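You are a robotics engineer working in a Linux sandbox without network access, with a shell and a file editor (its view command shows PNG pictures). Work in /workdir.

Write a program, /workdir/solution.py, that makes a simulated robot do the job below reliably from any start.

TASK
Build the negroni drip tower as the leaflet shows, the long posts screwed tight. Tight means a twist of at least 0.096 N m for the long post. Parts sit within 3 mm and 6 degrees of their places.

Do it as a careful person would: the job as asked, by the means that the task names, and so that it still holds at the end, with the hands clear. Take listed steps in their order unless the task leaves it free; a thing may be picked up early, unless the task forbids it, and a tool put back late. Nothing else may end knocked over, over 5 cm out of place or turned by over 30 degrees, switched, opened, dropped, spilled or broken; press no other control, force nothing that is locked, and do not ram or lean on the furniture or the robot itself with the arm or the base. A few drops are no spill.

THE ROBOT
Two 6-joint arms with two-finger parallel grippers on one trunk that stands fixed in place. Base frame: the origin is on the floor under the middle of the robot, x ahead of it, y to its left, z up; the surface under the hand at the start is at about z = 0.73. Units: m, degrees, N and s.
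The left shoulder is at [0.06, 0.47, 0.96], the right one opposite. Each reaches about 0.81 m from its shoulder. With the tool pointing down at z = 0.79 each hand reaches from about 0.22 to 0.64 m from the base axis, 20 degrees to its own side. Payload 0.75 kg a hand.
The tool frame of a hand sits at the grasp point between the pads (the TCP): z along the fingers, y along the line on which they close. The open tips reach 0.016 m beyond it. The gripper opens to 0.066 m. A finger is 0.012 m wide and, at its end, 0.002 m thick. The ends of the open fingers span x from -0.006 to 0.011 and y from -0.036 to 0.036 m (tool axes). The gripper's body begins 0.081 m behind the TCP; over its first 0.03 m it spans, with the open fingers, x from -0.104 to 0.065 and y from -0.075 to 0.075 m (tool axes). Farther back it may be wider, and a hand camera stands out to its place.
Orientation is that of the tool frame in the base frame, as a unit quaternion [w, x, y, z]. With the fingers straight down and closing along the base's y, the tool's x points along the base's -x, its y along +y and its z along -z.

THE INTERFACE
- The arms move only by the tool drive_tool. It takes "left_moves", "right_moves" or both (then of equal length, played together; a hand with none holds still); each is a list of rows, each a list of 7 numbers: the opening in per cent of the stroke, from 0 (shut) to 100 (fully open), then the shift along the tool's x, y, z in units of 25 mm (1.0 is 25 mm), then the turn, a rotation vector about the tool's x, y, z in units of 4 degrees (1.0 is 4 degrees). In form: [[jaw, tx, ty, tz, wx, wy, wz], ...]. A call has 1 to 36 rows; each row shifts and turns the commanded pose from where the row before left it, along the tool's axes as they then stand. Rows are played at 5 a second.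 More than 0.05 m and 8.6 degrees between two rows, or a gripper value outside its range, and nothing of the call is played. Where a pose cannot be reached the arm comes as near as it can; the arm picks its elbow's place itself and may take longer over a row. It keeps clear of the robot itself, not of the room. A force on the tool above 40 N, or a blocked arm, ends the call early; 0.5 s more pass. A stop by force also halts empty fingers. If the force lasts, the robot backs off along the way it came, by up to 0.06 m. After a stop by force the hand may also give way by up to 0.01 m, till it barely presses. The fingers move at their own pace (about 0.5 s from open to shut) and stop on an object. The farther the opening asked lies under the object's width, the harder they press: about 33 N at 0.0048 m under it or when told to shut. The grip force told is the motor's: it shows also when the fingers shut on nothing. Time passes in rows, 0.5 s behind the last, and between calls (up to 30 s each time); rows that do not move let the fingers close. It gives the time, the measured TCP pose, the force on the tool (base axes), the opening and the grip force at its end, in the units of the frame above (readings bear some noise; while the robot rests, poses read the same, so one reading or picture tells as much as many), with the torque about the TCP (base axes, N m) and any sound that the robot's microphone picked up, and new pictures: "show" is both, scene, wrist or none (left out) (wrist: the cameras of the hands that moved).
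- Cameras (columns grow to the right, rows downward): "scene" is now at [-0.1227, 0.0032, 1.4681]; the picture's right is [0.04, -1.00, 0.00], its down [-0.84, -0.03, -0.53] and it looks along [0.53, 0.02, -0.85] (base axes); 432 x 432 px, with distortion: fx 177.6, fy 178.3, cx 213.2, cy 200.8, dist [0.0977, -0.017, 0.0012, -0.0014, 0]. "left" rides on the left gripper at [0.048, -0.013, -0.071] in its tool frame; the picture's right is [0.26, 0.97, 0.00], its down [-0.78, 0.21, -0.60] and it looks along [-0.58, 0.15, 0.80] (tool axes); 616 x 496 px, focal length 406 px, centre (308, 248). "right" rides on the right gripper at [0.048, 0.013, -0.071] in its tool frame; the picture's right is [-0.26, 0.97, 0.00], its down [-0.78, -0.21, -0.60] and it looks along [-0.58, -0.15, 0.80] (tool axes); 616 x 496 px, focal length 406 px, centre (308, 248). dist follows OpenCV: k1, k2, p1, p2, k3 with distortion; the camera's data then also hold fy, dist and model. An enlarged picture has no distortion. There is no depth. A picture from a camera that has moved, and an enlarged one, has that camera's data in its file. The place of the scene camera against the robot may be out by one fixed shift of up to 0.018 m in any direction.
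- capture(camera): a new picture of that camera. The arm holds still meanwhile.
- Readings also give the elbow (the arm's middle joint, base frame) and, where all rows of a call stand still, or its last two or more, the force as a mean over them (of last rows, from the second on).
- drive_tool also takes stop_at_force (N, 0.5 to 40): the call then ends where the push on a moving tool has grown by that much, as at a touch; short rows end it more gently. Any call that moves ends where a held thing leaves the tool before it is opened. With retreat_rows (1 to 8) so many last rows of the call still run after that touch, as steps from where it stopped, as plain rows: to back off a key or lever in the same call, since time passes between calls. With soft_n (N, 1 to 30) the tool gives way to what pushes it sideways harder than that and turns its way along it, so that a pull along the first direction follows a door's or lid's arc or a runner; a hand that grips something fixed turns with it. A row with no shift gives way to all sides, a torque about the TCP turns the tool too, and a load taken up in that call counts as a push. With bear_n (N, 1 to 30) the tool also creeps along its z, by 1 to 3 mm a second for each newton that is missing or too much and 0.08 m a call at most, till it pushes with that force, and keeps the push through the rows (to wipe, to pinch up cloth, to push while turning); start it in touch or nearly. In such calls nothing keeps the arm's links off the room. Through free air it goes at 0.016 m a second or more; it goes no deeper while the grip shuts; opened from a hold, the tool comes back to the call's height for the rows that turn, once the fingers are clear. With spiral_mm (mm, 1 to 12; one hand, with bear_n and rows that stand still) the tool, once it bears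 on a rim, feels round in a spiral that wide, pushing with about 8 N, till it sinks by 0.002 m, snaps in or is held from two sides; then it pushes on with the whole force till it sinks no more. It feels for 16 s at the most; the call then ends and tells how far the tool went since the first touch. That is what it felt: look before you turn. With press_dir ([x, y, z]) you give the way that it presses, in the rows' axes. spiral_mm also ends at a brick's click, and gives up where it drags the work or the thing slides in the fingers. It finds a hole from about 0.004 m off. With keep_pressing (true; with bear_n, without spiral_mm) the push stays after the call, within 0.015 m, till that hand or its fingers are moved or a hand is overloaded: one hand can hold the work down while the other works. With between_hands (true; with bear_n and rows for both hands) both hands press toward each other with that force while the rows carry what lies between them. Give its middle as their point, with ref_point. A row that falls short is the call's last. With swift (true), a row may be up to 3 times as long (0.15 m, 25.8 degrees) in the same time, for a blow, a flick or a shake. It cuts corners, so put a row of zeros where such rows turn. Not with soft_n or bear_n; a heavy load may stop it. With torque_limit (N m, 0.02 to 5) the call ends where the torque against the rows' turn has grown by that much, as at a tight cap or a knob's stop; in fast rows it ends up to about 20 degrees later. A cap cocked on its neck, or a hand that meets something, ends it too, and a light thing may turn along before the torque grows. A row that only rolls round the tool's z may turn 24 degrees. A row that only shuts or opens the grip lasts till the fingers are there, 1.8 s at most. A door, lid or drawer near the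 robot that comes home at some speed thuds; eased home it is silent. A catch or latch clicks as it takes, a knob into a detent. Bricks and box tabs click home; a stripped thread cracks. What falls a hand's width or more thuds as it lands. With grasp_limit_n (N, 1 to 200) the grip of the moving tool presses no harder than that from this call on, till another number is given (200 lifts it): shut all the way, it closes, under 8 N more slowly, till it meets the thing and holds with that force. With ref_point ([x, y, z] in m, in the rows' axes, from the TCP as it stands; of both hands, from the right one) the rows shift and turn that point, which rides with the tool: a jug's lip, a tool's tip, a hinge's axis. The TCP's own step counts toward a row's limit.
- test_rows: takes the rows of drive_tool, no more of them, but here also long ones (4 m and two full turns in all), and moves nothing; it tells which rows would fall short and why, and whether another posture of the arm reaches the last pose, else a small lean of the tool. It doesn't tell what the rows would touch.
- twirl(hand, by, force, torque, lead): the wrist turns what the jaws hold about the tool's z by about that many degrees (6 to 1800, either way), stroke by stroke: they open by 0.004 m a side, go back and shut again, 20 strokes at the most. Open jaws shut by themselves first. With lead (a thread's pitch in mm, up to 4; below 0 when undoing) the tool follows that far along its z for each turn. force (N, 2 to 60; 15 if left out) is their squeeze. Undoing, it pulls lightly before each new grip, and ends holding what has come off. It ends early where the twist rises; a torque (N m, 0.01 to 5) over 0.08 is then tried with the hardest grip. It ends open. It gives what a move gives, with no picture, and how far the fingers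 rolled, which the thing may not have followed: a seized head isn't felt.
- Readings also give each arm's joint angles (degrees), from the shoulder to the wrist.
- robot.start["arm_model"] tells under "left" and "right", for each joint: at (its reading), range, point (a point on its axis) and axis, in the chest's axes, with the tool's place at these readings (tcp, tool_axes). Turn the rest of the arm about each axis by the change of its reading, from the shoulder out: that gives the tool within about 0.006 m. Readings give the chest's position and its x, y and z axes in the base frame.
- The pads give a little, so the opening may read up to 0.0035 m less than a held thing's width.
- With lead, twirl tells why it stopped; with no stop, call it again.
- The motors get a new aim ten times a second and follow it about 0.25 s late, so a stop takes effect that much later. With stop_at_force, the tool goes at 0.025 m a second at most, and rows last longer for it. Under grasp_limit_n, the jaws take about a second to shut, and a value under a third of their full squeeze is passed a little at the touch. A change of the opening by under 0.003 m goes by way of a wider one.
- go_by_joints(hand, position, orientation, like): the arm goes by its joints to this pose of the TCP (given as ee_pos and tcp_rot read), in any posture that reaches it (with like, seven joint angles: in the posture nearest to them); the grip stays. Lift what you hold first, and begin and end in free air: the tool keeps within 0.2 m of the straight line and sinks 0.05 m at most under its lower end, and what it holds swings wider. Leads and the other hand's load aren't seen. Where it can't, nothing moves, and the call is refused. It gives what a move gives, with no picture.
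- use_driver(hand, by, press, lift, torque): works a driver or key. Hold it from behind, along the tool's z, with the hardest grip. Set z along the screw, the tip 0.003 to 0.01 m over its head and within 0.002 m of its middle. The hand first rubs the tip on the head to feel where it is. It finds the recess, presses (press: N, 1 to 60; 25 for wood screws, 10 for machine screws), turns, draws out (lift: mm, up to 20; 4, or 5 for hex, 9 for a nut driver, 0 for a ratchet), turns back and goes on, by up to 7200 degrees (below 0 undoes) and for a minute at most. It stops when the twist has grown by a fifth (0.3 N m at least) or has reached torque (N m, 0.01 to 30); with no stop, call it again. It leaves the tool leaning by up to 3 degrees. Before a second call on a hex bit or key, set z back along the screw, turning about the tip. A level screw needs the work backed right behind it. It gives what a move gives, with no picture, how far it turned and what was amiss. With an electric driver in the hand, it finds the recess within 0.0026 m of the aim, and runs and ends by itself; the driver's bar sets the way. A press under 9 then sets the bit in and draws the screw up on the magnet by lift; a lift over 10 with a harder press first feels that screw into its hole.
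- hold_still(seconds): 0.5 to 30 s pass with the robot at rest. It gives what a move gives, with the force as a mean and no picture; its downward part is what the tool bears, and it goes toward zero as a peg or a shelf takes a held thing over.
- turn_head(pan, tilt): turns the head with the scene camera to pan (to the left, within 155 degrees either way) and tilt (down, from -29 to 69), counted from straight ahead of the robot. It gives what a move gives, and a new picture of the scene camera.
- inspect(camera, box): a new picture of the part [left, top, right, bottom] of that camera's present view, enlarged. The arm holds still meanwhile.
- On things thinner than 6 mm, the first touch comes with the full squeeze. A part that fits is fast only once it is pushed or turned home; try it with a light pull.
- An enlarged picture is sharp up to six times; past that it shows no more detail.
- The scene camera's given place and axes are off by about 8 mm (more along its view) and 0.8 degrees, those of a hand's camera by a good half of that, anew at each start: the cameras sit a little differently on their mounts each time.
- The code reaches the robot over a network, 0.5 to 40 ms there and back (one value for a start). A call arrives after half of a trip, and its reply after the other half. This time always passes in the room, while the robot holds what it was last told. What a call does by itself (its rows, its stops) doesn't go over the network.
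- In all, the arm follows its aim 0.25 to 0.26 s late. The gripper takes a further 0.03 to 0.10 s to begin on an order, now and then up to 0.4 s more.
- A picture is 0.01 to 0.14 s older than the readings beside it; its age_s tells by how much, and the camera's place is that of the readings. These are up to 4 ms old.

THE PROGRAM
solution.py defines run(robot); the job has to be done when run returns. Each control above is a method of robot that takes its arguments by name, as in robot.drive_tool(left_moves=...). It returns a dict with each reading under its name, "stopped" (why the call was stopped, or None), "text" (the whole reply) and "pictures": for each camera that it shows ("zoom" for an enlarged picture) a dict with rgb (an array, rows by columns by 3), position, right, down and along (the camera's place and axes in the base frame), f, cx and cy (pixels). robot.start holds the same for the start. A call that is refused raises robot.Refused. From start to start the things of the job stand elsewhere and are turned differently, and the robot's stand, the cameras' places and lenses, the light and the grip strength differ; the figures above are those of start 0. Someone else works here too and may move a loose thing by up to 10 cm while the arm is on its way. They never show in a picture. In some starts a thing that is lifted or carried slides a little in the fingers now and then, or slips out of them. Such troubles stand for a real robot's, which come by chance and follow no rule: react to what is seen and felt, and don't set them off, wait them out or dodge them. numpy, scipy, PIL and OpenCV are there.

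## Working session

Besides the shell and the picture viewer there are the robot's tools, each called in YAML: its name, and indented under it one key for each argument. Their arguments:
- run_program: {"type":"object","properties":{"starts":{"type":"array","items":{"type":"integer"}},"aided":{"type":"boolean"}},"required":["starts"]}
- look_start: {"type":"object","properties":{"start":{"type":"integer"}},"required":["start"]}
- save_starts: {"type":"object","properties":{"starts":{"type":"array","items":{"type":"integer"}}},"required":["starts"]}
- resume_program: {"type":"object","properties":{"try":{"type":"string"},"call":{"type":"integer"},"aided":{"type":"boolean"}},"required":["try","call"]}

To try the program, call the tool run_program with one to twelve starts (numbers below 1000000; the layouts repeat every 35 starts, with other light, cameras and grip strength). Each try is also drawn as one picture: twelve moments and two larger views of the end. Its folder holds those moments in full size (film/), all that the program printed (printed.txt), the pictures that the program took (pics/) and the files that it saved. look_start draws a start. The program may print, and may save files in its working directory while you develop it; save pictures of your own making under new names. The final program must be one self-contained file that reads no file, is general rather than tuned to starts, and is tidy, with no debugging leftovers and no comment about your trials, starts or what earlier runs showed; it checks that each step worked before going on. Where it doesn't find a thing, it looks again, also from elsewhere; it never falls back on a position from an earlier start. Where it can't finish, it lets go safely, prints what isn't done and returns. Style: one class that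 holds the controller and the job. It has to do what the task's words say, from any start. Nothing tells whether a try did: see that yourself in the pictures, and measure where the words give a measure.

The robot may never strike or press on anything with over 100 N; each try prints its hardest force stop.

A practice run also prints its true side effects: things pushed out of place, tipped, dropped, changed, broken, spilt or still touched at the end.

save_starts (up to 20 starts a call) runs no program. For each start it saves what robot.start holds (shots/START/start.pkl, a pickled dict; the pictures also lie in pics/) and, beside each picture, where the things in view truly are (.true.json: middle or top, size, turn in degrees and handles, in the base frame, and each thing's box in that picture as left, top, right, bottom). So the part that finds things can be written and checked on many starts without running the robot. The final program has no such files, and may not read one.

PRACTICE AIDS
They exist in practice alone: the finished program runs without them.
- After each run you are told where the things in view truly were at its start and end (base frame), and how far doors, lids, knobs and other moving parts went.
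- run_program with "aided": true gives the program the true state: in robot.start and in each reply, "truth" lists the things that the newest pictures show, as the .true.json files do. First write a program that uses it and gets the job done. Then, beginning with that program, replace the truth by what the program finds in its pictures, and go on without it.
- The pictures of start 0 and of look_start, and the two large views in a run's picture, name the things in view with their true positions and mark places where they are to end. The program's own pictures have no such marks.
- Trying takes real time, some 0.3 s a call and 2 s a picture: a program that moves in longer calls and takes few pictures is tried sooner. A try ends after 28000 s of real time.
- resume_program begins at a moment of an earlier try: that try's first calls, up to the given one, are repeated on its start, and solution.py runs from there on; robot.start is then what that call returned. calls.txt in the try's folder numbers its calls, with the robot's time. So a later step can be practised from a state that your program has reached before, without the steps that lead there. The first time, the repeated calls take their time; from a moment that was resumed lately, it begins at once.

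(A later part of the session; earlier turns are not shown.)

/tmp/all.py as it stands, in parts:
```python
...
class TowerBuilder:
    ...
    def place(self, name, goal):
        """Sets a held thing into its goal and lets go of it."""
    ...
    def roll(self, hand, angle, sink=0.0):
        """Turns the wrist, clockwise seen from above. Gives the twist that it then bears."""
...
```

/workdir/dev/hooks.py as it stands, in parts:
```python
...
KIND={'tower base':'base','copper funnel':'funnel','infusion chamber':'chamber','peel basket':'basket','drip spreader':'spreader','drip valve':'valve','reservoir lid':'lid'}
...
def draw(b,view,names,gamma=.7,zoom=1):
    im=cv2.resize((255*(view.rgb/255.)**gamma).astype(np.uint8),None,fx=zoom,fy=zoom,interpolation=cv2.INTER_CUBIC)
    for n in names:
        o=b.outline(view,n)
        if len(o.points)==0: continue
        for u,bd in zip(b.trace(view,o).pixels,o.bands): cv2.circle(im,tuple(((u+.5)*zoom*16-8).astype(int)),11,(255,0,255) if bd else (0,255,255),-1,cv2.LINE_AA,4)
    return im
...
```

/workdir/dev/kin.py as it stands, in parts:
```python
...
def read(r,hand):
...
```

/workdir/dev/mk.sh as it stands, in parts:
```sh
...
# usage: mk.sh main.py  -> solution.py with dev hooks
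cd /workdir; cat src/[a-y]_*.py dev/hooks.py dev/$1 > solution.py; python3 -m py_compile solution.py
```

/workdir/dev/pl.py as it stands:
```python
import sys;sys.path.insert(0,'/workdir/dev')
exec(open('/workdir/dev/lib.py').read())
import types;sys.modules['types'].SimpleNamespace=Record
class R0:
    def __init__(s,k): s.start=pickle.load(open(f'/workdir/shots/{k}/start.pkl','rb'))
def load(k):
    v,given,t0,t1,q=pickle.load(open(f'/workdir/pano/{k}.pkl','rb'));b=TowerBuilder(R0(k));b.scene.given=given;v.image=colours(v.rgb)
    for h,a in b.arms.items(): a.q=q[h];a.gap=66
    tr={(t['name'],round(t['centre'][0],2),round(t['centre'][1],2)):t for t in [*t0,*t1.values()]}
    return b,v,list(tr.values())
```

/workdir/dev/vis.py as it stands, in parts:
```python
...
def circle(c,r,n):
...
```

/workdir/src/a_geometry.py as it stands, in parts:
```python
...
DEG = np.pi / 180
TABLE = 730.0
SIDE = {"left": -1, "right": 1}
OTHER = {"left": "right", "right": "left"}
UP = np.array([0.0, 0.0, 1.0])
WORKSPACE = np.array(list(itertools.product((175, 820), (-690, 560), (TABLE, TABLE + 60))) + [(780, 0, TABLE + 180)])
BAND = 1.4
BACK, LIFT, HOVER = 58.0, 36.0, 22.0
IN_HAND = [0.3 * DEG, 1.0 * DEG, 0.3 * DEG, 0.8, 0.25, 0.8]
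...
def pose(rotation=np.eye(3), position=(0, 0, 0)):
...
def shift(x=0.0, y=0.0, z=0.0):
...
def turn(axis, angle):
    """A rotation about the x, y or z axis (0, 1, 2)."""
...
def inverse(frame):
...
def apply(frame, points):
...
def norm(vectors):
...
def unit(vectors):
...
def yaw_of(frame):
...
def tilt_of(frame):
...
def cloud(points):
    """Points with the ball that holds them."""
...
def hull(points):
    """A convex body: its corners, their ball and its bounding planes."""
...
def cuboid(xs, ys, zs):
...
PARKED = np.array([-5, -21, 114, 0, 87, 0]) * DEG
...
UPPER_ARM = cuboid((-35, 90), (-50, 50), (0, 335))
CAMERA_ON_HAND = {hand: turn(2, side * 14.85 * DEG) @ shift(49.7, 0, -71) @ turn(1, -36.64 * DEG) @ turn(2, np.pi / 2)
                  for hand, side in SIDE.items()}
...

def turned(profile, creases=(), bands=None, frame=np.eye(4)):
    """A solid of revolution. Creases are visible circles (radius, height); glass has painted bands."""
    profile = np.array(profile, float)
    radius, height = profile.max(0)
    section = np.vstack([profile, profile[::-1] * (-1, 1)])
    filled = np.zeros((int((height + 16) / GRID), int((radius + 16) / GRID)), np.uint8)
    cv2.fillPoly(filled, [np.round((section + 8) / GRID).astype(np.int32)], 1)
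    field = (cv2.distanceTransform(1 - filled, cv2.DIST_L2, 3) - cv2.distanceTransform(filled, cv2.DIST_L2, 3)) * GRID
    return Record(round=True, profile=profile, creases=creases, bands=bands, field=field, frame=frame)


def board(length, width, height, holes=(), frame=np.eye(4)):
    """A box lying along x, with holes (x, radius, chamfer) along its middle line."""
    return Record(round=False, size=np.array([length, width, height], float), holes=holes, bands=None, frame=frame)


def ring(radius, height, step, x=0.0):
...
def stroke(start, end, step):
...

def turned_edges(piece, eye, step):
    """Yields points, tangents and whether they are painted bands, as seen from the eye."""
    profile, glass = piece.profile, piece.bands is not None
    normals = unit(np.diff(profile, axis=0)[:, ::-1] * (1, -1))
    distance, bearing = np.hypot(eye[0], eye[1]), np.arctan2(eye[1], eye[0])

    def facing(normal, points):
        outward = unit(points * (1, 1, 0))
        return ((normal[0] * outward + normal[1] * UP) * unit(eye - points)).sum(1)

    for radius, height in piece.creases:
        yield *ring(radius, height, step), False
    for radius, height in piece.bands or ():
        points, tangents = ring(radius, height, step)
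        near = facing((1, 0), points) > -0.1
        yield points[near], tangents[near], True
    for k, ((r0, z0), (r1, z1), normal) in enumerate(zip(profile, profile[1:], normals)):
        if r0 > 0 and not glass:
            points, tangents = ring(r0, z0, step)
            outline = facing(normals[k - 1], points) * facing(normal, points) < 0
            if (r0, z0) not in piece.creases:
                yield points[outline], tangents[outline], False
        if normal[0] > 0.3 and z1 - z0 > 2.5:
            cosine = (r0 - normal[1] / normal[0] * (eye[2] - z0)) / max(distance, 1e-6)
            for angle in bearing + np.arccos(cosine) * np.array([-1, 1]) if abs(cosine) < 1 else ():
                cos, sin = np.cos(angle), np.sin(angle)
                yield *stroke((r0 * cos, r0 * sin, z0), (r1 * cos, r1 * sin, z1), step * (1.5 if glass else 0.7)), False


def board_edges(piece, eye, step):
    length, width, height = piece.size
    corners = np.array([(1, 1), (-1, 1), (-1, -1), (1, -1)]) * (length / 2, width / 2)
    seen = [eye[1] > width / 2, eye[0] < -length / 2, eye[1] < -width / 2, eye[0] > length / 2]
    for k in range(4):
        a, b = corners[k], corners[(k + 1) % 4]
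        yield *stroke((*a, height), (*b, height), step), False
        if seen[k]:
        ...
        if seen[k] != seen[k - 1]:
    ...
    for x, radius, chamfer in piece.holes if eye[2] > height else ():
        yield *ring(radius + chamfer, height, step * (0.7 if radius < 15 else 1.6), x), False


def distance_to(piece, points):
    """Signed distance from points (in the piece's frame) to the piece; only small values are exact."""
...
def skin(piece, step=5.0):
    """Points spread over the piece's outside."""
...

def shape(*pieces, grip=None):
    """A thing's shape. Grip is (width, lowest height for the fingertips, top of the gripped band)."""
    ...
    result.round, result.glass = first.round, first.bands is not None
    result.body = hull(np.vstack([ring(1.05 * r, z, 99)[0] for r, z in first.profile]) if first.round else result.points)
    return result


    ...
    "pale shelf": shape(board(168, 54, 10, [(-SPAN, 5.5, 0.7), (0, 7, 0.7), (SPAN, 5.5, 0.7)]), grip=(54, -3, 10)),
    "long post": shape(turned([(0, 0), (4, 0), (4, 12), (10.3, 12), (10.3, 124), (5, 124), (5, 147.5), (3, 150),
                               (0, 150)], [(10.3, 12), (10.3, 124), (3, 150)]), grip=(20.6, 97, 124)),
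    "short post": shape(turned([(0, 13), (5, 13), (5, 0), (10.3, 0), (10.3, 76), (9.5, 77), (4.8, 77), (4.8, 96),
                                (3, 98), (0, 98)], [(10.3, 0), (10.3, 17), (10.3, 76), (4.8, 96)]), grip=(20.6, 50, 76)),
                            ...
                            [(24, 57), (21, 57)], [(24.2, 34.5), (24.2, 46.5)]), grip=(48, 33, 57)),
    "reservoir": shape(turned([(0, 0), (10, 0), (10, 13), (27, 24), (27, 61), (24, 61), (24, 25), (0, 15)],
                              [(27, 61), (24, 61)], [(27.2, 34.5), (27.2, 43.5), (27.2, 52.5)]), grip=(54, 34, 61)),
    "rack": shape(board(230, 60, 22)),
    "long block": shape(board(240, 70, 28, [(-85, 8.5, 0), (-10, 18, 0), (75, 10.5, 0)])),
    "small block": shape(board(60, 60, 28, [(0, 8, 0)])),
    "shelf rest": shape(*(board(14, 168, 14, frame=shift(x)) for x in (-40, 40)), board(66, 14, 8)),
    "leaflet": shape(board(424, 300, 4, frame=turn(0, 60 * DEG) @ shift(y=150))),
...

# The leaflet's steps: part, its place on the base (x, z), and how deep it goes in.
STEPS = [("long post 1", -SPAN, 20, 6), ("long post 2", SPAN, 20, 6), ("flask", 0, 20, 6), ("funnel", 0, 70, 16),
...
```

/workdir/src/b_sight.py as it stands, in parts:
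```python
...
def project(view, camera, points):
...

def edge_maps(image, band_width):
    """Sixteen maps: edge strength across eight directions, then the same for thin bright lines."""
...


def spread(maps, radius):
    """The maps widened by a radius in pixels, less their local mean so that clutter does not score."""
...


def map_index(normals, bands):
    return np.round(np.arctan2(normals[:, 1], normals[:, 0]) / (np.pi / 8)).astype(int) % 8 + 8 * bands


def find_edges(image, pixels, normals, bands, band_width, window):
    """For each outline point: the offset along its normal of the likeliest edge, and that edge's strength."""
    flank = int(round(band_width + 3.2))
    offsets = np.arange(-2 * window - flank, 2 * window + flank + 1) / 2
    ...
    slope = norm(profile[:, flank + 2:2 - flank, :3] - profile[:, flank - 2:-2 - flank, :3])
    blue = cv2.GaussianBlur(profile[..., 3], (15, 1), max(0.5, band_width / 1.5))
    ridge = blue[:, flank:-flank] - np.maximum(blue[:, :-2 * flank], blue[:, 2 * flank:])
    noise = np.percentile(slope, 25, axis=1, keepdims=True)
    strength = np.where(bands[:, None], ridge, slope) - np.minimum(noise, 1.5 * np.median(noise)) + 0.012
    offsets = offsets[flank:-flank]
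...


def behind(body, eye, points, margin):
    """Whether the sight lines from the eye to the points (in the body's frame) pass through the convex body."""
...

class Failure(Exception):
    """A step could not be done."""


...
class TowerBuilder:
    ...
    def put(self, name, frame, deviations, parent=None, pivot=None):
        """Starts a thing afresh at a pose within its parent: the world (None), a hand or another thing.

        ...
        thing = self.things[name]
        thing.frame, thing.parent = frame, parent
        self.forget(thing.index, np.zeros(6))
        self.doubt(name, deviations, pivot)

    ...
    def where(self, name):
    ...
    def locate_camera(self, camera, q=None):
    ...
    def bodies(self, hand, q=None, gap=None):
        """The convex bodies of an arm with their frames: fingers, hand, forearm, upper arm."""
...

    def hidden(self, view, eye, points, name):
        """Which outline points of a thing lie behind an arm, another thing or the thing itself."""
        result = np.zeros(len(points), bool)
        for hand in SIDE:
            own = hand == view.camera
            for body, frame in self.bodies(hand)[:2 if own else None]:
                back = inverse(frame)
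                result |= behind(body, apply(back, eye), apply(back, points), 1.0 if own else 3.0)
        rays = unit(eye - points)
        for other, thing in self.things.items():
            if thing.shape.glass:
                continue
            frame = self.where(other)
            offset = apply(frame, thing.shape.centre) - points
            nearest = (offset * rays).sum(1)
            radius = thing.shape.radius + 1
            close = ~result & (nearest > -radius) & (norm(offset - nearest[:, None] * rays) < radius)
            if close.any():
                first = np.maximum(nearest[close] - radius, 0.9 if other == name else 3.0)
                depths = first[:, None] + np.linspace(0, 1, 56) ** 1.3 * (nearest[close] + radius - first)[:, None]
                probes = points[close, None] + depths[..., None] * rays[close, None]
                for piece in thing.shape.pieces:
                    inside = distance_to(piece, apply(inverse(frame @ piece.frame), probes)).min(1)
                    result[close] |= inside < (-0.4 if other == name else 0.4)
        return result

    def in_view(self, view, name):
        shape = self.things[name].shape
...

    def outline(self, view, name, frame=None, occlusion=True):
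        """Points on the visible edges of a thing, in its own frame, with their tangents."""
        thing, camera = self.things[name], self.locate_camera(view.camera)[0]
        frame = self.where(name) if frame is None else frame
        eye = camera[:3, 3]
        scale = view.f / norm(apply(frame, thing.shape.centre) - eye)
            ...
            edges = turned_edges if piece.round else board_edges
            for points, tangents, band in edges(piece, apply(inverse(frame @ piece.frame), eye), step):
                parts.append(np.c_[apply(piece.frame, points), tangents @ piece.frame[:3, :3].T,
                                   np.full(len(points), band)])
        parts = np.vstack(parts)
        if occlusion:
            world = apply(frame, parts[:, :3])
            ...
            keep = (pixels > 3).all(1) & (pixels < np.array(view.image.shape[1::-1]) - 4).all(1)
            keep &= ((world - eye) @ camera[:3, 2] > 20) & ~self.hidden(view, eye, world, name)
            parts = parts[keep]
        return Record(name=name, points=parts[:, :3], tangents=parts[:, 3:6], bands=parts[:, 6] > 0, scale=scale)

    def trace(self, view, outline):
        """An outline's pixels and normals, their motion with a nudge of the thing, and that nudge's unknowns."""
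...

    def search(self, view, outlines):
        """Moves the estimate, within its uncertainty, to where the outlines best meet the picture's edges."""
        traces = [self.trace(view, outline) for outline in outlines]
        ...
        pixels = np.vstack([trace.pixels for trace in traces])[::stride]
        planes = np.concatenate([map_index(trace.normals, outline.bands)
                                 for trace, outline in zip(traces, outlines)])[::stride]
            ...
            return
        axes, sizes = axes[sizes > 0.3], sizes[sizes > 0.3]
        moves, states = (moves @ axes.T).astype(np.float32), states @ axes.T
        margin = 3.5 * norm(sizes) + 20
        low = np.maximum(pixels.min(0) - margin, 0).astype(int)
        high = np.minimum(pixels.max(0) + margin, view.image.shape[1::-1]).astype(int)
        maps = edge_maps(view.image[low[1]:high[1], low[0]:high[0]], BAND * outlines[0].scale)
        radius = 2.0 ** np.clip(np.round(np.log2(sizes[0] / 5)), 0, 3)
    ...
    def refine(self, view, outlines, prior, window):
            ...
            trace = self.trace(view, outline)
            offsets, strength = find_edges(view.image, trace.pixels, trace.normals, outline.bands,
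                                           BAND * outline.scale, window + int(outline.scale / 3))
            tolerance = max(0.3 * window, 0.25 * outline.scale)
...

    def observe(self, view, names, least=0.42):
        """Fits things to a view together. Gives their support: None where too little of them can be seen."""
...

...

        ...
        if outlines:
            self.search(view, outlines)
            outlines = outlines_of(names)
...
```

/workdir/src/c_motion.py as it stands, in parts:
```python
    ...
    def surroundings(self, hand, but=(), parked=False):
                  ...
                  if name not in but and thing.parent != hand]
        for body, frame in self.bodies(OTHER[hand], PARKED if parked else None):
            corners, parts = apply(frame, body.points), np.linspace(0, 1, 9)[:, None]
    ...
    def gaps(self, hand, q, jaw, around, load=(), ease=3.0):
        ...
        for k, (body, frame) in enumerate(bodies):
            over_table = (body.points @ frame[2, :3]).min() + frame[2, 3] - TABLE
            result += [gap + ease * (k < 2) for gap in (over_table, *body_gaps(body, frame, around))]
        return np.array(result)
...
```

View /tmp/b.png

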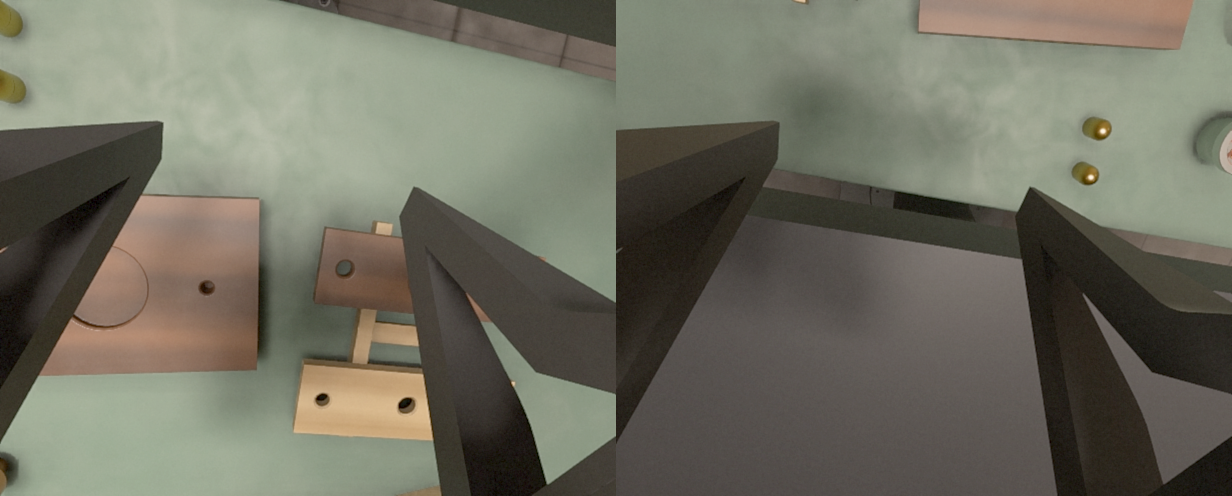

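```bash
cd /workdir && cp -r src /tmp/src_v1 && python3 - <<'E'
p='src/a_geometry.py';s=open(p).read()
s=s.replace('''WORKSPACE = np.array(list(itertools.product((175, 820), (-690, 560), (TABLE, TABLE + 60))) + [(780, 0, TABLE + 180)])
BAND = 1.4
''','''WORKSPACE = np.array([*itertools.product((190, 820), (-690, 560), (TABLE, TABLE + 60)), (880, 0, TABLE + 280)])
EDGE, BRIGHT_LINE, DARK_LINE = range(3)
LINE_WIDTH, CLOSE_UP = 1.5, 2.3
''')
s=s.replace('''CAMERA_ON_HAND =''','''PLATE_FRONT, PLATE_TOP = 180.0, 835.0
PLATE = cuboid((-100, PLATE_FRONT), (-600, 600), (790, PLATE_TOP))
CAMERA_ON_HAND =''')
i=s.index('def turned(');j=s.index('    profile = np.array(profile, float)')
s=s[:i]+'''def turned(profile, creases=(), bands=(), rims=(), frame=np.eye(4)):
    """A solid of revolution with its visible circles (radius, height).

    Glass has painted bands, and rims that show from afar as dark lines on the near side or all round.
    """
'''+s[j:]
s=s.replace("creases=creases, bands=bands, field","creases=creases, bands=bands, rims=rims, field").replace("holes=holes, bands=None,","holes=holes, bands=(),")
i=s.index('def turned_edges(');j=s.index('def board_edges(')
s=s[:i]+'''def turned_edges(piece, eye, step, close):
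    """Yields points, tangents and the look of the piece's edges, as seen from the eye."""
    profile, glass = piece.profile, bool(piece.bands)
    normals = unit(np.diff(profile, axis=0)[:, ::-1] * (1, -1))
    distance, bearing = np.hypot(eye[0], eye[1]), np.arctan2(eye[1], eye[0])

    def facing(normal, points):
        outward = unit(points * (1, 1, 0))
        return ((normal[0] * outward + normal[1] * UP) * unit(eye - points)).sum(1)

    def near_side(radius, height, whole=False):
        points, tangents = ring(radius, height, step)
        near = (facing((1, 0), points) > 0) | whole
        return points[near], tangents[near]

    for radius, height in piece.bands:
        for depth in (0, 2) if close else (0.5,):
            yield *near_side(radius, height - depth), EDGE if close else BRIGHT_LINE
    if glass and not close:
        for rim in piece.rims:
            yield *near_side(*rim), DARK_LINE
        return
    for radius, height in piece.creases:
        yield *ring(radius, height, step), EDGE
    for k, ((r0, z0), (r1, z1), normal) in enumerate(zip(profile, profile[1:], normals)):
        if r0 > 0 and not glass and (r0, z0) not in piece.creases:
            points, tangents = ring(r0, z0, step)
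            outline = facing(normals[k - 1], points) * facing(normal, points) < 0
            yield points[outline], tangents[outline], EDGE
        if normal[0] > 0.3 and z1 - z0 > 2.5 and not (glass and z1 < 25):
            cosine = (r0 - normal[1] / normal[0] * (eye[2] - z0)) / max(distance, 1e-6)
            for angle in bearing + np.arccos(cosine) * np.array([-1, 1]) if abs(cosine) < 1 else ():
                cos, sin = np.cos(angle), np.sin(angle)
                yield *stroke((r0 * cos, r0 * sin, z0), (r1 * cos, r1 * sin, z1), step * (1.5 if glass else 0.7)), EDGE


'''+s[j:]
s=s.replace("def board_edges(piece, eye, step):","def board_edges(piece, eye, step, close):").replace(", False\n",", EDGE\n")
s=s.replace("step * (0.7 if radius < 15 else 1.6), x)","step * (1.6 if radius > 15 else 0.5 if close else 0.7), x)")
i=s.index('def shape(');j=s.index('# The leaflet')
s=s[:i]+'''def shape(material, *pieces, grip=None):
    """A thing's shape. Grip is (width, lowest height for the fingertips, top of the gripped band)."""
    result, first = cloud(np.vstack([skin(piece) for piece in pieces])), pieces[0]
    result.pieces, result.grip, result.height = pieces, grip, result.points[:, 2].max()
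    result.material, result.round, result.glass = material, first.round, material == "glass"
    result.body = hull(np.vstack([ring(1.05 * r, z, 99)[0] for r, z in first.profile]) if first.round else result.points)
    return result


def leanings(profile):
    """The tilts at which a turned thing can lie: those of the long edges of its section's hull."""
    section = np.vstack([profile, profile * (-1, 1)])
    corners = section[ConvexHull(section).vertices]
    edges = np.roll(corners, -1, axis=0) - corners
    return sorted(np.arctan2(dz, dr) for dr, dz in edges if dz >= 0 and np.hypot(dr, dz) > 12)[1:]


def resting(form, tilt, yaw):
    """The pose of a thing that rests on the plane z = 0 with its middle over the origin."""
    frame = turn(2, yaw) @ turn(1, tilt)
    return shift(*-apply(frame, form.centre)[:2], -apply(frame, form.points)[:, 2].min()) @ frame


# Ranges of brightness and of the two colour differences, counted from those of the table.
MATERIALS = {
    "table": [((-1.2, -0.14, -0.14), (0.5, 0.12, 0.12))],
    "paper": [((0.05, 0.2, -0.1), (1.2, 0.45, 0.14))],
    "china": [((0.35, 0.2, -0.12), (1.5, 0.42, 0.12))],
    "steel": [((-0.4, 0.25, -0.1), (0.4, 0.52, 0.17)), ((-0.5, 0.7, 0.35), (0.4, 1.6, 1.3))],
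    "pale wood": [((-0.05, 0.55, 0.38), (0.7, 0.76, 0.7))],
    "dark wood": [((-1.3, 0.68, 0.25), (-0.08, 1.02, 0.7))],
    "brass": [((-1.3, 0.2, 0.65), (0.2, 0.75, 1.7)), ((-1.6, 0.75, 1.0), (0.0, 1.4, 1.9))],
    "copper": [((-1.8, 0.9, 0.55), (-0.3, 2.4, 1.2))],
}

SPAN = 66.0
SHAPES = {
    "base": shape("dark wood", board(200, 120, 26, [(-SPAN, 4.2, 0.6), (0, 28, 0.5), (SPAN, 4.2, 0.6)])),
    "dark shelf": shape("dark wood", board(168, 54, 10, [(-SPAN, 5.5, 0.7), (0, 18, 0.7), (SPAN, 5.5, 0.7)]),
                        grip=(54, -3, 10)),
    "pale shelf": shape("pale wood", board(168, 54, 10, [(-SPAN, 5.5, 0.7), (0, 7, 0.7), (SPAN, 5.5, 0.7)]),
                        grip=(54, -3, 10)),
    "long post": shape("dark wood", turned(
        [(0, 0), (4, 0), (4, 12), (10.3, 12), (10.3, 124), (5, 124), (5, 147.5), (3, 150), (0, 150)],
        [(10.3, 12), (10.3, 124), (3, 150)]), grip=(20.6, 88, 124)),
    "short post": shape("dark wood", turned(
        [(0, 16), (5, 16), (5, 0), (10.3, 0), (10.3, 76), (5, 76), (5, 95.5), (3, 98), (0, 98)],
        [(10.3, 0), (10.3, 17), (10.3, 76), (3, 98)]), grip=(20.6, 24, 60)),
    "finial": shape("brass", turned(
        [(0, 13), (5, 13), (5, 0), (9, 0), (9, 19.5), (6.7, 24), (3, 26), (0, 26)], [(9, 0)]), grip=(18, 4, 19.5)),
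    "funnel": shape("copper", turned(
        [(0, 0), (8, 0), (8, 16), (15.5, 16), (15.5, 31.5), (15, 32), (12.5, 32), (12.5, 20), (5, 18), (5, 5), (0, 5)],
        [(15.5, 31.5), (12.5, 32), (5, 18)]), grip=(31, 18, 31.5)),
    "basket": shape("steel", turned(
        [(0, 0), (20, 0), (20, 27), (23.7, 27), (23.7, 36.5), (23.2, 37), (17.5, 37), (16, 35.5), (16, 28), (0, 28)],
        [(23.7, 36.5), (17.5, 37)]), grip=(47.4, 29.5, 36.5)),
    "spreader": shape("china", turned(
        [(0, 0), (15.5, 0), (15.5, 6), (23.5, 6), (23.5, 14), (22.5, 15), (0, 15)], [(23.5, 14)]), grip=(47, 8, 14)),
    "valve": shape("brass", turned(
        [(0, 0), (6.5, 0), (6.5, 20), (14.7, 20), (14.7, 42.3), (14, 43), (12.5, 43), (10.5, 41), (10.5, 30), (0, 30)],
        [(14.7, 42.3), (10.5, 41)]), turned(
        [(0, 0), (2, 0), (2, 7), (4.3, 7), (4.3, 10.3), (0, 10.3)], [(4.3, 10.3)],
        frame=shift(14.5, 0, 24) @ turn(1, np.pi / 2)), grip=(29.4, 30, 42)),
    "lid": shape("dark wood", turned(
        [(0, 0), (23.5, 0), (23.5, 6), (27.7, 6), (27.7, 11), (26.7, 12), (7, 12), (7, 24.5), (5.5, 26), (0, 26)],
        [(27.7, 11), (7, 12), (7, 24.5)]), grip=(14, 14.5, 24.5)),
    "flask": shape("glass", turned(
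        [(0, 0), (27, 0), (27, 40), (24, 48), (12, 56), (12, 66), (9, 66), (0, 60)], [(12, 66), (9.5, 66)],
        [(27.2, 17.6), (27.2, 27.6), (27.2, 37.6)], [(10.5, 66, True)]), grip=(54, 16, 40)),
    "chamber": shape("glass", turned(
        [(0, 0), (17.5, 0), (17.5, 21), (24, 21), (24, 57), (21, 57), (21, 22), (0, 22)], [(24, 57), (21, 57)],
        [(24.2, 34.5), (24.2, 46.5)], [(22.5, 57, True), (23.5, 23), (17, 23, True)]), grip=(48, 33, 57)),
    "reservoir": shape("glass", turned(
        [(0, 0), (10, 0), (10, 13), (27, 24), (27, 61), (24, 61), (24, 25), (0, 15)], [(27, 61), (24, 61)],
        [(27.2, 34.5), (27.2, 43.5), (27.2, 52.5)], [(25.5, 61, True), (26.5, 25)]), grip=(54, 34, 61)),
    "rack": shape("pale wood", board(230, 60, 22)),
    "long block": shape("pale wood", board(240, 70, 28, [(-85, 8.5, 0), (-10, 18, 0), (75, 10.5, 0)])),
    "small block": shape("pale wood", board(60, 60, 28, [(0, 8, 0)])),
    "shelf rest": shape("pale wood", *(board(14, 168, 14, frame=shift(x)) for x in (-40, 40)), board(66, 14, 8)),
    "leaflet": shape("paper", board(424, 300, 4, frame=turn(0, 60 * DEG) @ shift(y=150))),
}

'''+s[j:]
open(p,'w').write(s)

p='src/b_sight.py';s=open(p).read()
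i=s.index('def edge_maps(');j=s.index('def spread(')
s=s[:i]+'''def edge_maps(image, scale, looks):
    """For each look and each of eight directions, how clearly such an edge or line crosses each pixel."""
    dx, dy = (cv2.Sobel(image[..., :3], cv2.CV_32F, *order, scale=0.25) for order in ((1, 0), (0, 1)))
    xx, xy, yy = (dx * dx).sum(2), (dx * dy).sum(2), (dy * dy).sum(2)
    blue, reach = cv2.GaussianBlur(image[..., 3], (0, 0), 0.5), LINE_WIDTH * scale / 2 + 1.6
    maps = []
    for look in range(looks):
        planes = []
        for angle in np.arange(8) * np.pi / 8:
            cos, sin = np.cos(angle), np.sin(angle)
            if look == EDGE:
                planes.append(np.sqrt(np.maximum(xx * cos * cos + 2 * xy * cos * sin + yy * sin * sin, 0)))
            else:
                line = blue if look == BRIGHT_LINE else -blue
                sides = [cv2.warpAffine(line, np.float32([[1, 0, way * cos], [0, 1, way * sin]]), line.shape[::-1],
                                        borderMode=cv2.BORDER_REPLICATE) for way in (-reach, reach)]
                planes.append(line - np.maximum(*sides))
        maps += [np.maximum(planes[k] - 0.7 * np.maximum(planes[k - 4], 0), 0) for k in range(8)]
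    return [(m * m / (m * m + 0.07 ** 2)).astype(np.float32) for m in maps]


'''+s[j:]
s=s.replace('''def map_index(normals, bands):
    return np.round(np.arctan2(normals[:, 1], normals[:, 0]) / (np.pi / 8)).astype(int) % 8 + 8 * bands''','''def map_index(normals, looks):
    return np.round(np.arctan2(normals[:, 1], normals[:, 0]) / (np.pi / 8)).astype(int) % 8 + 8 * looks''')
s=s.replace("def find_edges(image, pixels, normals, bands, band_width, window):","def find_edges(image, pixels, normals, looks, scale, window):")
s=s.replace("flank = int(round(band_width + 3.2))","flank = int(round(LINE_WIDTH * min(scale, CLOSE_UP) + 3.2))")
s=s.replace("blue = cv2.GaussianBlur(profile[..., 3], (15, 1), max(0.5, band_width / 1.5))","blue = cv2.GaussianBlur(profile[..., 3], (7, 1), 1.0) * np.where(looks == DARK_LINE, -1, 1)[:, None]")
s=s.replace("np.where(bands[:, None], ridge, slope)","np.where(looks[:, None] == EDGE, slope, ridge)")
s=s.replace('''            for points, tangents, band in edges(piece, apply(inverse(frame @ piece.frame), eye), step):
                parts.append(np.c_[apply(piece.frame, points), tangents @ piece.frame[:3, :3].T,
                                   np.full(len(points), band)])''','''            for points, tangents, look in edges(piece, apply(inverse(frame @ piece.frame), eye), step, scale > CLOSE_UP):
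                parts.append(np.c_[apply(piece.frame, points), tangents @ piece.frame[:3, :3].T,
                                   np.full(len(points), look)])''')
s=s.replace("bands=parts[:, 6] > 0, scale","looks=parts[:, 6].astype(int), scale").replace("map_index(trace.normals, outline.bands)","map_index(trace.normals, outline.looks)")
s=s.replace("high[0]], BAND * outlines[0].scale)","high[0]], min(outlines[0].scale, CLOSE_UP), planes.max() // 8 + 1)")
s=s.replace('''outline.bands,
                                           BAND * outline.scale, window''','''outline.looks,
                                           outline.scale, window''')
s=s.replace('''        result = np.zeros(len(points), bool)
        for hand in SIDE:''','''        result = behind(PLATE, eye, points, 3.0)
        for hand in SIDE:''')
s=s.replace('''    def outline(self, view, name, frame=None, occlusion=True):''','''    def outline(self, view, name, occlusion=True):''').replace('''        frame = self.where(name) if frame is None else frame
        eye = camera[:3, 3]''','''        frame, eye = self.where(name), camera[:3, 3]''')
s=s.replace('''    def search(self, view, outlines):
        """Moves the estimate, within its uncertainty, to where''','''    def search(self, view, outlines, most):
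        """Moves the estimate, within its uncertainty and so many pixels, to where''')
s=s.replace('''        axes, sizes = axes[sizes > 0.3], sizes[sizes > 0.3]
''','''        axes, sizes = axes[sizes > 0.3], sizes[sizes > 0.3]
        axes, sizes = axes * np.minimum(most / sizes, 1)[:, None], np.minimum(sizes, most)
''')
s=s.replace("def observe(self, view, names, least=0.42):","def observe(self, view, names, least=0.42, most=99.0):").replace("self.search(view, outlines)","self.search(view, outlines, most)")
open(p,'w').write(s)

p='src/c_motion.py';s=open(p).read()
s=s.replace('''        for body, frame in self.bodies(OTHER[hand], PARKED if parked else None):''','''        clouds += [cloud(stroke((PLATE_FRONT, y, PLATE_TOP), (PLATE_FRONT, y + 200, PLATE_TOP), 6)[0])
                   for y in range(-600, 600, 200)]
        for body, frame in self.bodies(OTHER[hand], PARKED if parked else None):''')
s=s.replace('''            over_table = (body.points @ frame[2, :3]).min() + frame[2, 3] - TABLE
''','''            x, _, z = apply(frame, body.points).T
            over_table = np.minimum(z - TABLE, np.maximum(z - PLATE_TOP, x - PLATE_FRONT)).min()
''')
open(p,'w').write(s)
for p in('dev/hooks.py','dev/lib.py'):
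    s=open(p).read();s=s.replace("o.bands","o.looks").replace("(255,0,255) if bd else (0,255,255)","[(0,255,255),(255,0,255),(255,255,0)][bd]");open(p,'w').write(s)

p='src/b_sight.py';s=open(p).read()
s=s.replace('''class Failure(Exception):''','''def material_maps(image):
    """For each material, how well each pixel's colour suits it."""
    pixels = image[::4, ::4, :3].reshape(-1, 3)
    pixels = pixels[pixels[:, 0] > np.percentile(pixels[:, 0], 90) - 1.0]
    greenest = np.median(pixels[pixels[:, 1] <= np.percentile(pixels[:, 1], 15)], axis=0)
    colour = image[..., :3] - np.median(pixels[norm((pixels - greenest)[:, 1:]) < 0.12], axis=0)
    maps = {name: np.max([np.clip(1 - np.maximum(np.float32(low) - colour, colour - np.float32(high)).max(2) / 0.08, 0, 1)
                          for low, high in ranges], axis=0) for name, ranges in MATERIALS.items()}
    blue = image[..., 3]
    lines = blue - cv2.morphologyEx(blue, cv2.MORPH_OPEN, np.ones((5, 5), np.uint8))
    colourless = (colour[..., 1] < 0.55) & (colour[..., 2] < 0.35)
    maps["glass"] = cv2.dilate(np.clip(lines / 0.05 - 1, 0, 1) * colourless, np.ones((5, 5), np.uint8))
    return maps


class Failure(Exception):''')
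open(p,'w').write(s)
E
cat >> src/e_survey.py <<'E'

    def on_plane(self, view, pixels, height):
        """Where the sight lines of these pixels meet a level plane."""
        camera = self.locate_camera(view.camera)[0]
        rays = np.c_[(pixels - view.centre) / view.f, np.ones(len(pixels))] @ camera[:3, :3].T
        return camera[:3, 3] + rays * ((height - camera[2, 3]) / np.minimum(rays[:, 2], -1e-3))[:, None]

    def seeds(self, view, form, floor, count):
        """Places on the floor where the picture has much of a shape's material."""
        camera, height = self.locate_camera(view.camera)[0], floor + form.centre[2]
        xs, ys = np.meshgrid(np.arange(170, 880, 2.0), np.arange(-700, 600, 2.0))
        points = np.stack([xs, ys, 0 * xs + height], axis=-1)
        seen = cv2.remap(view.materials[form.material], project(view, camera, points).astype(np.float32), None,
                         cv2.INTER_LINEAR) * ((points - camera[:3, 3]) @ camera[:3, 2] > 30)
        if "leaflet" in self.things and form.material != "paper":
            local = apply(inverse(self.where("leaflet")), points)
            seen *= (np.abs(local[..., 0]) > 225) | (local[..., 1] < 0)
        much, result = cv2.GaussianBlur(seen, (0, 0), form.radius / 5), []
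        while len(result) < count and much.max() > 0.13:
            row, column = np.unravel_index(much.argmax(), much.shape)
            result.append(points[row, column] * (1, 1, 0) + floor * UP)
            cv2.circle(much, (int(column), int(row)), int(0.5 * form.radius + 5), 0, -1)
        return result

    def sweep(self, view, name, seed, rests):
        """Tries a thing in each resting pose all round a place. Gives the best score and pose."""
        thing, camera = self.things[name], self.locate_camera(view.camera)[0]
        form, scale = thing.shape, view.f / norm(seed - camera[:3, 3])
        reach = 0.4 * form.radius + 9
        steps = np.linspace(-reach, reach, 31)
        offsets = np.array([(x, y) for x in steps for y in steps if np.hypot(x, y) <= reach], np.float32)
        middle, margin = project(view, camera, seed + form.centre * UP), 1.25 * scale * (reach + form.radius)
        low = np.maximum(middle - margin, 0).astype(int)
        high = np.minimum(middle + margin, view.image.shape[1::-1]).astype(int)
        if (high - low).min() < 12:
            return 0.0, None
        crop = np.s_[low[1]:high[1], low[0]:high[0]]
        maps = edge_maps(view.image[crop], min(scale, CLOSE_UP), 3 if form.glass else 1)
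        field = np.pad(spread(maps, max(1.0, 0.9 * scale * (steps[1] - steps[0]))), ((0, 0), (1, 1), (1, 1)))
        material = np.pad(view.materials[form.material][crop], 1)
        inside = form.pieces[0].inside

        def pixels_of(points):
            pixels = [project(view, camera, points + step) for step in (0, (1, 0, 0), (0, 1, 0))]
            at = pixels[0] - low + 1.5 + np.tensordot(offsets, np.array(pixels[1:]) - pixels[0], 1)
            at = np.clip(at, 0, high - low + 1).astype(int)
            return at[..., 1], at[..., 0]

        best = 0.0, None
        for rest in rests:
            thing.frame = shift(*seed) @ rest
            colour = material[pixels_of(apply(thing.frame, inside))].mean(1)
            outline = self.outline(view, name, occlusion=form.round) if colour.max() > 0.3 else None
            if outline and len(outline.points) >= 15:
                planes = map_index(self.trace(view, outline).normals, outline.looks)
                edges = field[(planes, *pixels_of(apply(thing.frame, outline.points)))].mean(1)
                scores = 2 * edges * (0.6 + 0.4 * outline.share) * (1 if form.glass else np.minimum(colour / 0.7, 1))
                if scores.max() > best[0]:
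                    best = scores.max(), shift(*offsets[scores.argmax()]) @ thing.frame
        return best
E
python3 - <<'E'
p='/workdir/src/a_geometry.py';s=open(p).read()
s=s.replace('''    result.body = hull(''','''    top = result.points[first_top(first, result.points)]
    result.body = hull(''') if 0 else s
s=s.replace('''    result.body = hull(''','''    local = apply(inverse(first.frame), result.points)
    face = result.points if first.round else result.points[(local[:, 2] > first.size[2] - 0.1)
                                                           & (distance_to(first, local - UP) < 0)]
    result.inside = (face + 0.15 * (face.mean(0) - face))[np.random.default_rng(0).permutation(len(face))[:60]]
    result.body = hull(''')
open(p,'w').write(s)
p='/workdir/src/e_survey.py';s=open(p).read()
s=s.replace("        inside = form.pieces[0].inside\n","").replace("apply(thing.frame, inside)","apply(thing.frame, form.inside)")
open(p,'w').write(s)
p='/workdir/src/b_sight.py';s=open(p).read()
s=s.replace('''        parts = np.vstack(parts)
        if occlusion:''','''        parts, share = np.vstack(parts), 1.0
        if occlusion:''')
s=s.replace('''            keep &= ((world - eye) @ camera[:3, 2] > 20) & ~self.hidden(view, eye, world, name)
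            parts = parts[keep]
        return Record(name=name, points=parts[:, :3], tangents=parts[:, 3:6], looks=parts[:, 6].astype(int), scale=scale)''','''            by_itself, by_others = self.hidden(view, eye, world, name)
            keep &= ((world - eye) @ camera[:3, 2] > 20) & ~by_itself & ~by_others
            parts, share = parts[keep], keep.sum() / max((~by_itself).sum(), 1)
        return Record(name=name, points=parts[:, :3], tangents=parts[:, 3:6], looks=parts[:, 6].astype(int),
                      scale=scale, share=share)''')
i=s.index('    def hidden(');j=s.index('    def in_view(')
s=s[:i]+'''    def hidden(self, view, eye, points, name):
        """Which points of a thing lie behind the thing itself, and which behind the robot or another thing."""
        by_itself, by_others = np.zeros(len(points), bool), behind(PLATE, eye, points, 3.0)
        for hand in SIDE:
            own = hand == view.camera
            for body, frame in self.bodies(hand)[:2 if own else None]:
                back = inverse(frame)
                by_others |= behind(body, apply(back, eye), apply(back, points), 1.0 if own else 3.0)
        rays = unit(eye - points)
        for other, thing in self.things.items():
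            if thing.shape.glass or thing.lost and other != name:
                continue
            frame, result = self.where(other), by_itself if other == name else by_others
            offset = apply(frame, thing.shape.centre) - points
            nearest = (offset * rays).sum(1)
            radius = thing.shape.radius + 1
            close = ~result & (nearest > -radius) & (norm(offset - nearest[:, None] * rays) < radius)
            if close.any():
                first = np.maximum(nearest[close] - radius, 0.9 if other == name else 3.0)
                depths = first[:, None] + np.linspace(0, 1, 56) ** 1.3 * (nearest[close] + radius - first)[:, None]
                probes = points[close, None] + depths[..., None] * rays[close, None]
                for piece in thing.shape.pieces:
                    inside = distance_to(piece, apply(inverse(frame @ piece.frame), probes)).min(1)
                    result[close] |= inside < (-0.4 if other == name else 0.4)
        return by_itself, by_others

'''+s[j:]
s=s.replace("        thing.frame, thing.parent = frame, parent\n","        thing.frame, thing.parent, thing.lost = frame, parent, False\n")
open(p,'w').write(s)
E
cat > dev/s1.py <<'E'
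exec(open('/workdir/dev/pl.py').read())
for k in map(int,sys.argv[1:]):
    b,v,tr=load(k);t=time.time();v.materials=material_maps(v.image)
    for n in SHAPES:
        if n in('shelf rest','long post','short post'): continue
        f=SHAPES[n];b.put(n,np.eye(4),np.zeros(6));b.things[n].lost=True
        if f.round: rests=[resting(f,0,0)]+([resting(f,t_,y*DEG) for t_ in leanings(f.pieces[0].profile)[:2] for y in range(0,360,15)] if n in('reservoir','valve') else [])
        else: rests=[resting(f,0,y*DEG) for y in (np.arange(-120,-60,2) if n=='leaflet' else range(0,360 if n=='long block' else 90 if n=='small block' else 180,3))]
        t1=time.time();c=[b.sweep(v,n,s,rests) for s in b.seeds(v,f,TABLE+14*('shelf' in n),6 if f.round else 4)];c=sorted([x for x in c if x[1] is not None],key=lambda x:-x[0])
        T=[(round(x['centre'][0]*1e3),round(x['centre'][1]*1e3),x['tilt']) for x in tr if KIND.get(x['name'],x['name'])==n]
        print(k,n,T,'%.1fs'%(time.time()-t1),' | '.join(f"{s:.2f} {apply(F,f.centre)[0]:.0f},{apply(F,f.centre)[1]:.0f}"+(f" t{tilt_of(F)/DEG:.0f}" if f.round else f" y{yaw_of(F)/DEG:.0f}") for s,F in c[:4]))
        if n=='leaflet' and c: b.put(n,c[0][1],np.zeros(6))
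    print(time.time()-t)
E
python3 -c "
exec(open('/workdir/dev/pl.py').read())
for n,f in SHAPES.items():
    if f.round: print(n,np.round(np.array(leanings(f.pieces[0].profile))/DEG))"
python3 dev/s1.py 9 1
```

```text
long post [ 90. 103.]
short post [ 90. 105.]
finial [90.]
funnel [ 65.  90. 180.]
basket [ 82. 180.]
spreader [180.]
valve [ 68.  90. 180.]
lid [147.]
flask [ 90. 124. 180.]
chamber [ 73.  90. 180.]
reservoir [ 55.  90. 180.]
9 base [(383, 5, 0)] 1.2s 0.92 383,17 y96 | 0.32 370,109 y96 | 0.25 382,259 y90 | 0.24 647,-442 y78
9 dark shelf [(348, 228, 0)] 1.0s 0.85 350,246 y90 | 0.43 419,7 y96 | 0.32 642,-470 y144 | 0.31 404,-53 y6
9 pale shelf [(448, 230, 0)] 1.1s 0.93 453,250 y90 | 0.48 597,228 y108 | 0.41 496,-253 y90 | 0.40 496,-329 y90
9 finial [(268, -67, 0), (229, -71, 0)] 0.0s 1.07 266,-54 t0 | 0.81 321,-407 t0 | 0.79 226,-58 t0 | 0.75 632,178 t0
9 funnel [(537, -65, 0)] 0.1s 0.79 543,-52 t0 | 0.31 697,338 t0 | 0.28 648,245 t0 | 0.27 588,299 t0
9 basket [(279, -183, 0)] 0.1s 
9 spreader [(342, -498, 0)] 0.0s 0.28 727,-244 t0 | 0.27 858,-223 t0 | 0.24 721,-372 t0 | 0.20 893,-250 t0
9 valve [(340, -404, 61)] 1.5s 0.66 326,-393 t68 | 0.44 611,248 t90 | 0.40 626,185 t90 | 0.27 730,352 t90
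9 lid [(240, -429, 0)] 0.1s 0.52 392,20 t0 | 0.27 349,92 t0 | 0.26 347,313 t0 | 0.26 405,74 t0
9 flask [(375, -169, 0)] 0.1s 0.20 392,-271 t0 | 0.12 610,-368 t0 | 0.11 770,-370 t0 | 0.11 717,-444 t0
9 chamber [(387, -276, 0)] 0.1s 0.60 383,-266 t0 | 0.14 598,-372 t0 | 0.13 728,-447 t0 | 0.12 772,-462 t0
9 reservoir [(576, -375, 54)] 1.2s 0.56 575,-368 t55 | 0.18 390,-256 t55 | 0.17 692,-431 t90 | 0.17 794,-440 t90
9 rack [] 0.9s 0.80 586,260 y108 | 0.62 454,279 y90 | 0.55 497,-283 y90 | 0.34 499,-245 y90
9 long block [] 2.1s 1.05 502,-288 y-90 | 0.51 500,-245 y-90 | 0.51 584,258 y108 | 0.35 442,284 y90
9 small block [] 0.3s 0.48 449,193 y3 | 0.41 451,304 y0 | 0.30 498,-345 y0 | 0.29 496,-231 y0
9 leaflet [] 0.5s 0.55 688,-325 y-92 | 0.24 833,-395 y-94 | 0.12 848,-180 y-96 | 0.10 966,156 y-90
10.860877752304077
1 base [(469, 70, 0)] 1.2s 0.94 469,66 y90 | 0.31 744,-379 y78 | 0.27 463,145 y93 | 0.23 352,332 y39
1 dark shelf [(348, 290, 0)] 1.1s 0.79 344,295 y129 | 0.44 505,49 y90 | 0.42 751,-331 y168 | 0.35 448,-7 y0
1 pale shelf [(425, 353, 0)] 1.1s 0.88 427,358 y129 | 0.55 646,262 y96 | 0.44 501,-219 y96 | 0.41 530,-301 y96
1 finial [(474, -91, 0), (310, 62, 0)] 0.0s 1.19 474,-96 t0 | 1.09 306,60 t0 | 0.68 674,210 t0 | 0.65 305,-111 t0
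1 funnel [(425, -424, 0)] 0.1s 0.78 423,-438 t0 | 0.40 769,381 t0 | 0.25 743,372 t0 | 0.25 654,336 t0
1 basket [(327, -21, 0)] 0.1s 
1 spreader [(304, -176, 0)] 0.0s 0.30 710,-130 t0 | 0.29 821,-269 t0 | 0.25 744,-153 t0 | 0.25 808,-137 t0
1 valve [(293, -93, 0)] 1.6s 0.81 291,-104 t0 | 0.38 676,200 t90 | 0.37 657,280 t90 | 0.27 471,-93 t90
1 lid [(337, -286, 0)] 0.1s 0.36 428,149 t0 | 0.27 499,123 t0 | 0.27 476,68 t0 | 0.22 447,115 t0
1 flask [(380, -108, 0)] 0.1s 0.20 625,105 t0 | 0.14 634,-165 t0 | 0.14 622,-169 t0 | 0.12 798,-58 t0
1 chamber [(609, 104, 0)] 0.1s 0.61 615,104 t0 | 0.18 818,-350 t0 | 0.18 613,-169 t0 | 0.18 686,-174 t0
1 reservoir [(627, -163, 90)] 1.3s 0.53 655,-163 t90 | 0.44 632,-171 t90 | 0.22 610,107 t0 | 0.20 795,-58 t55
1 rack [] 0.9s 0.84 644,294 y96 | 0.60 409,383 y129 | 0.54 529,-272 y96 | 0.36 525,-223 y96
1 long block [] 2.3s 1.08 530,-260 y-84 | 0.53 642,294 y-84 | 0.52 526,-213 y-84 | 0.32 398,382 y129
1 small block [] 0.4s 0.46 460,315 y39 | 0.45 389,401 y42 | 0.32 528,-297 y9 | 0.32 520,-203 y6
1 leaflet [] 0.8s 0.42 768,-220 y-86 | 0.15 565,-155 y-88 | 0.14 916,-333 y-94 | 0.11 795,21 y-102
11.574580192565918
```

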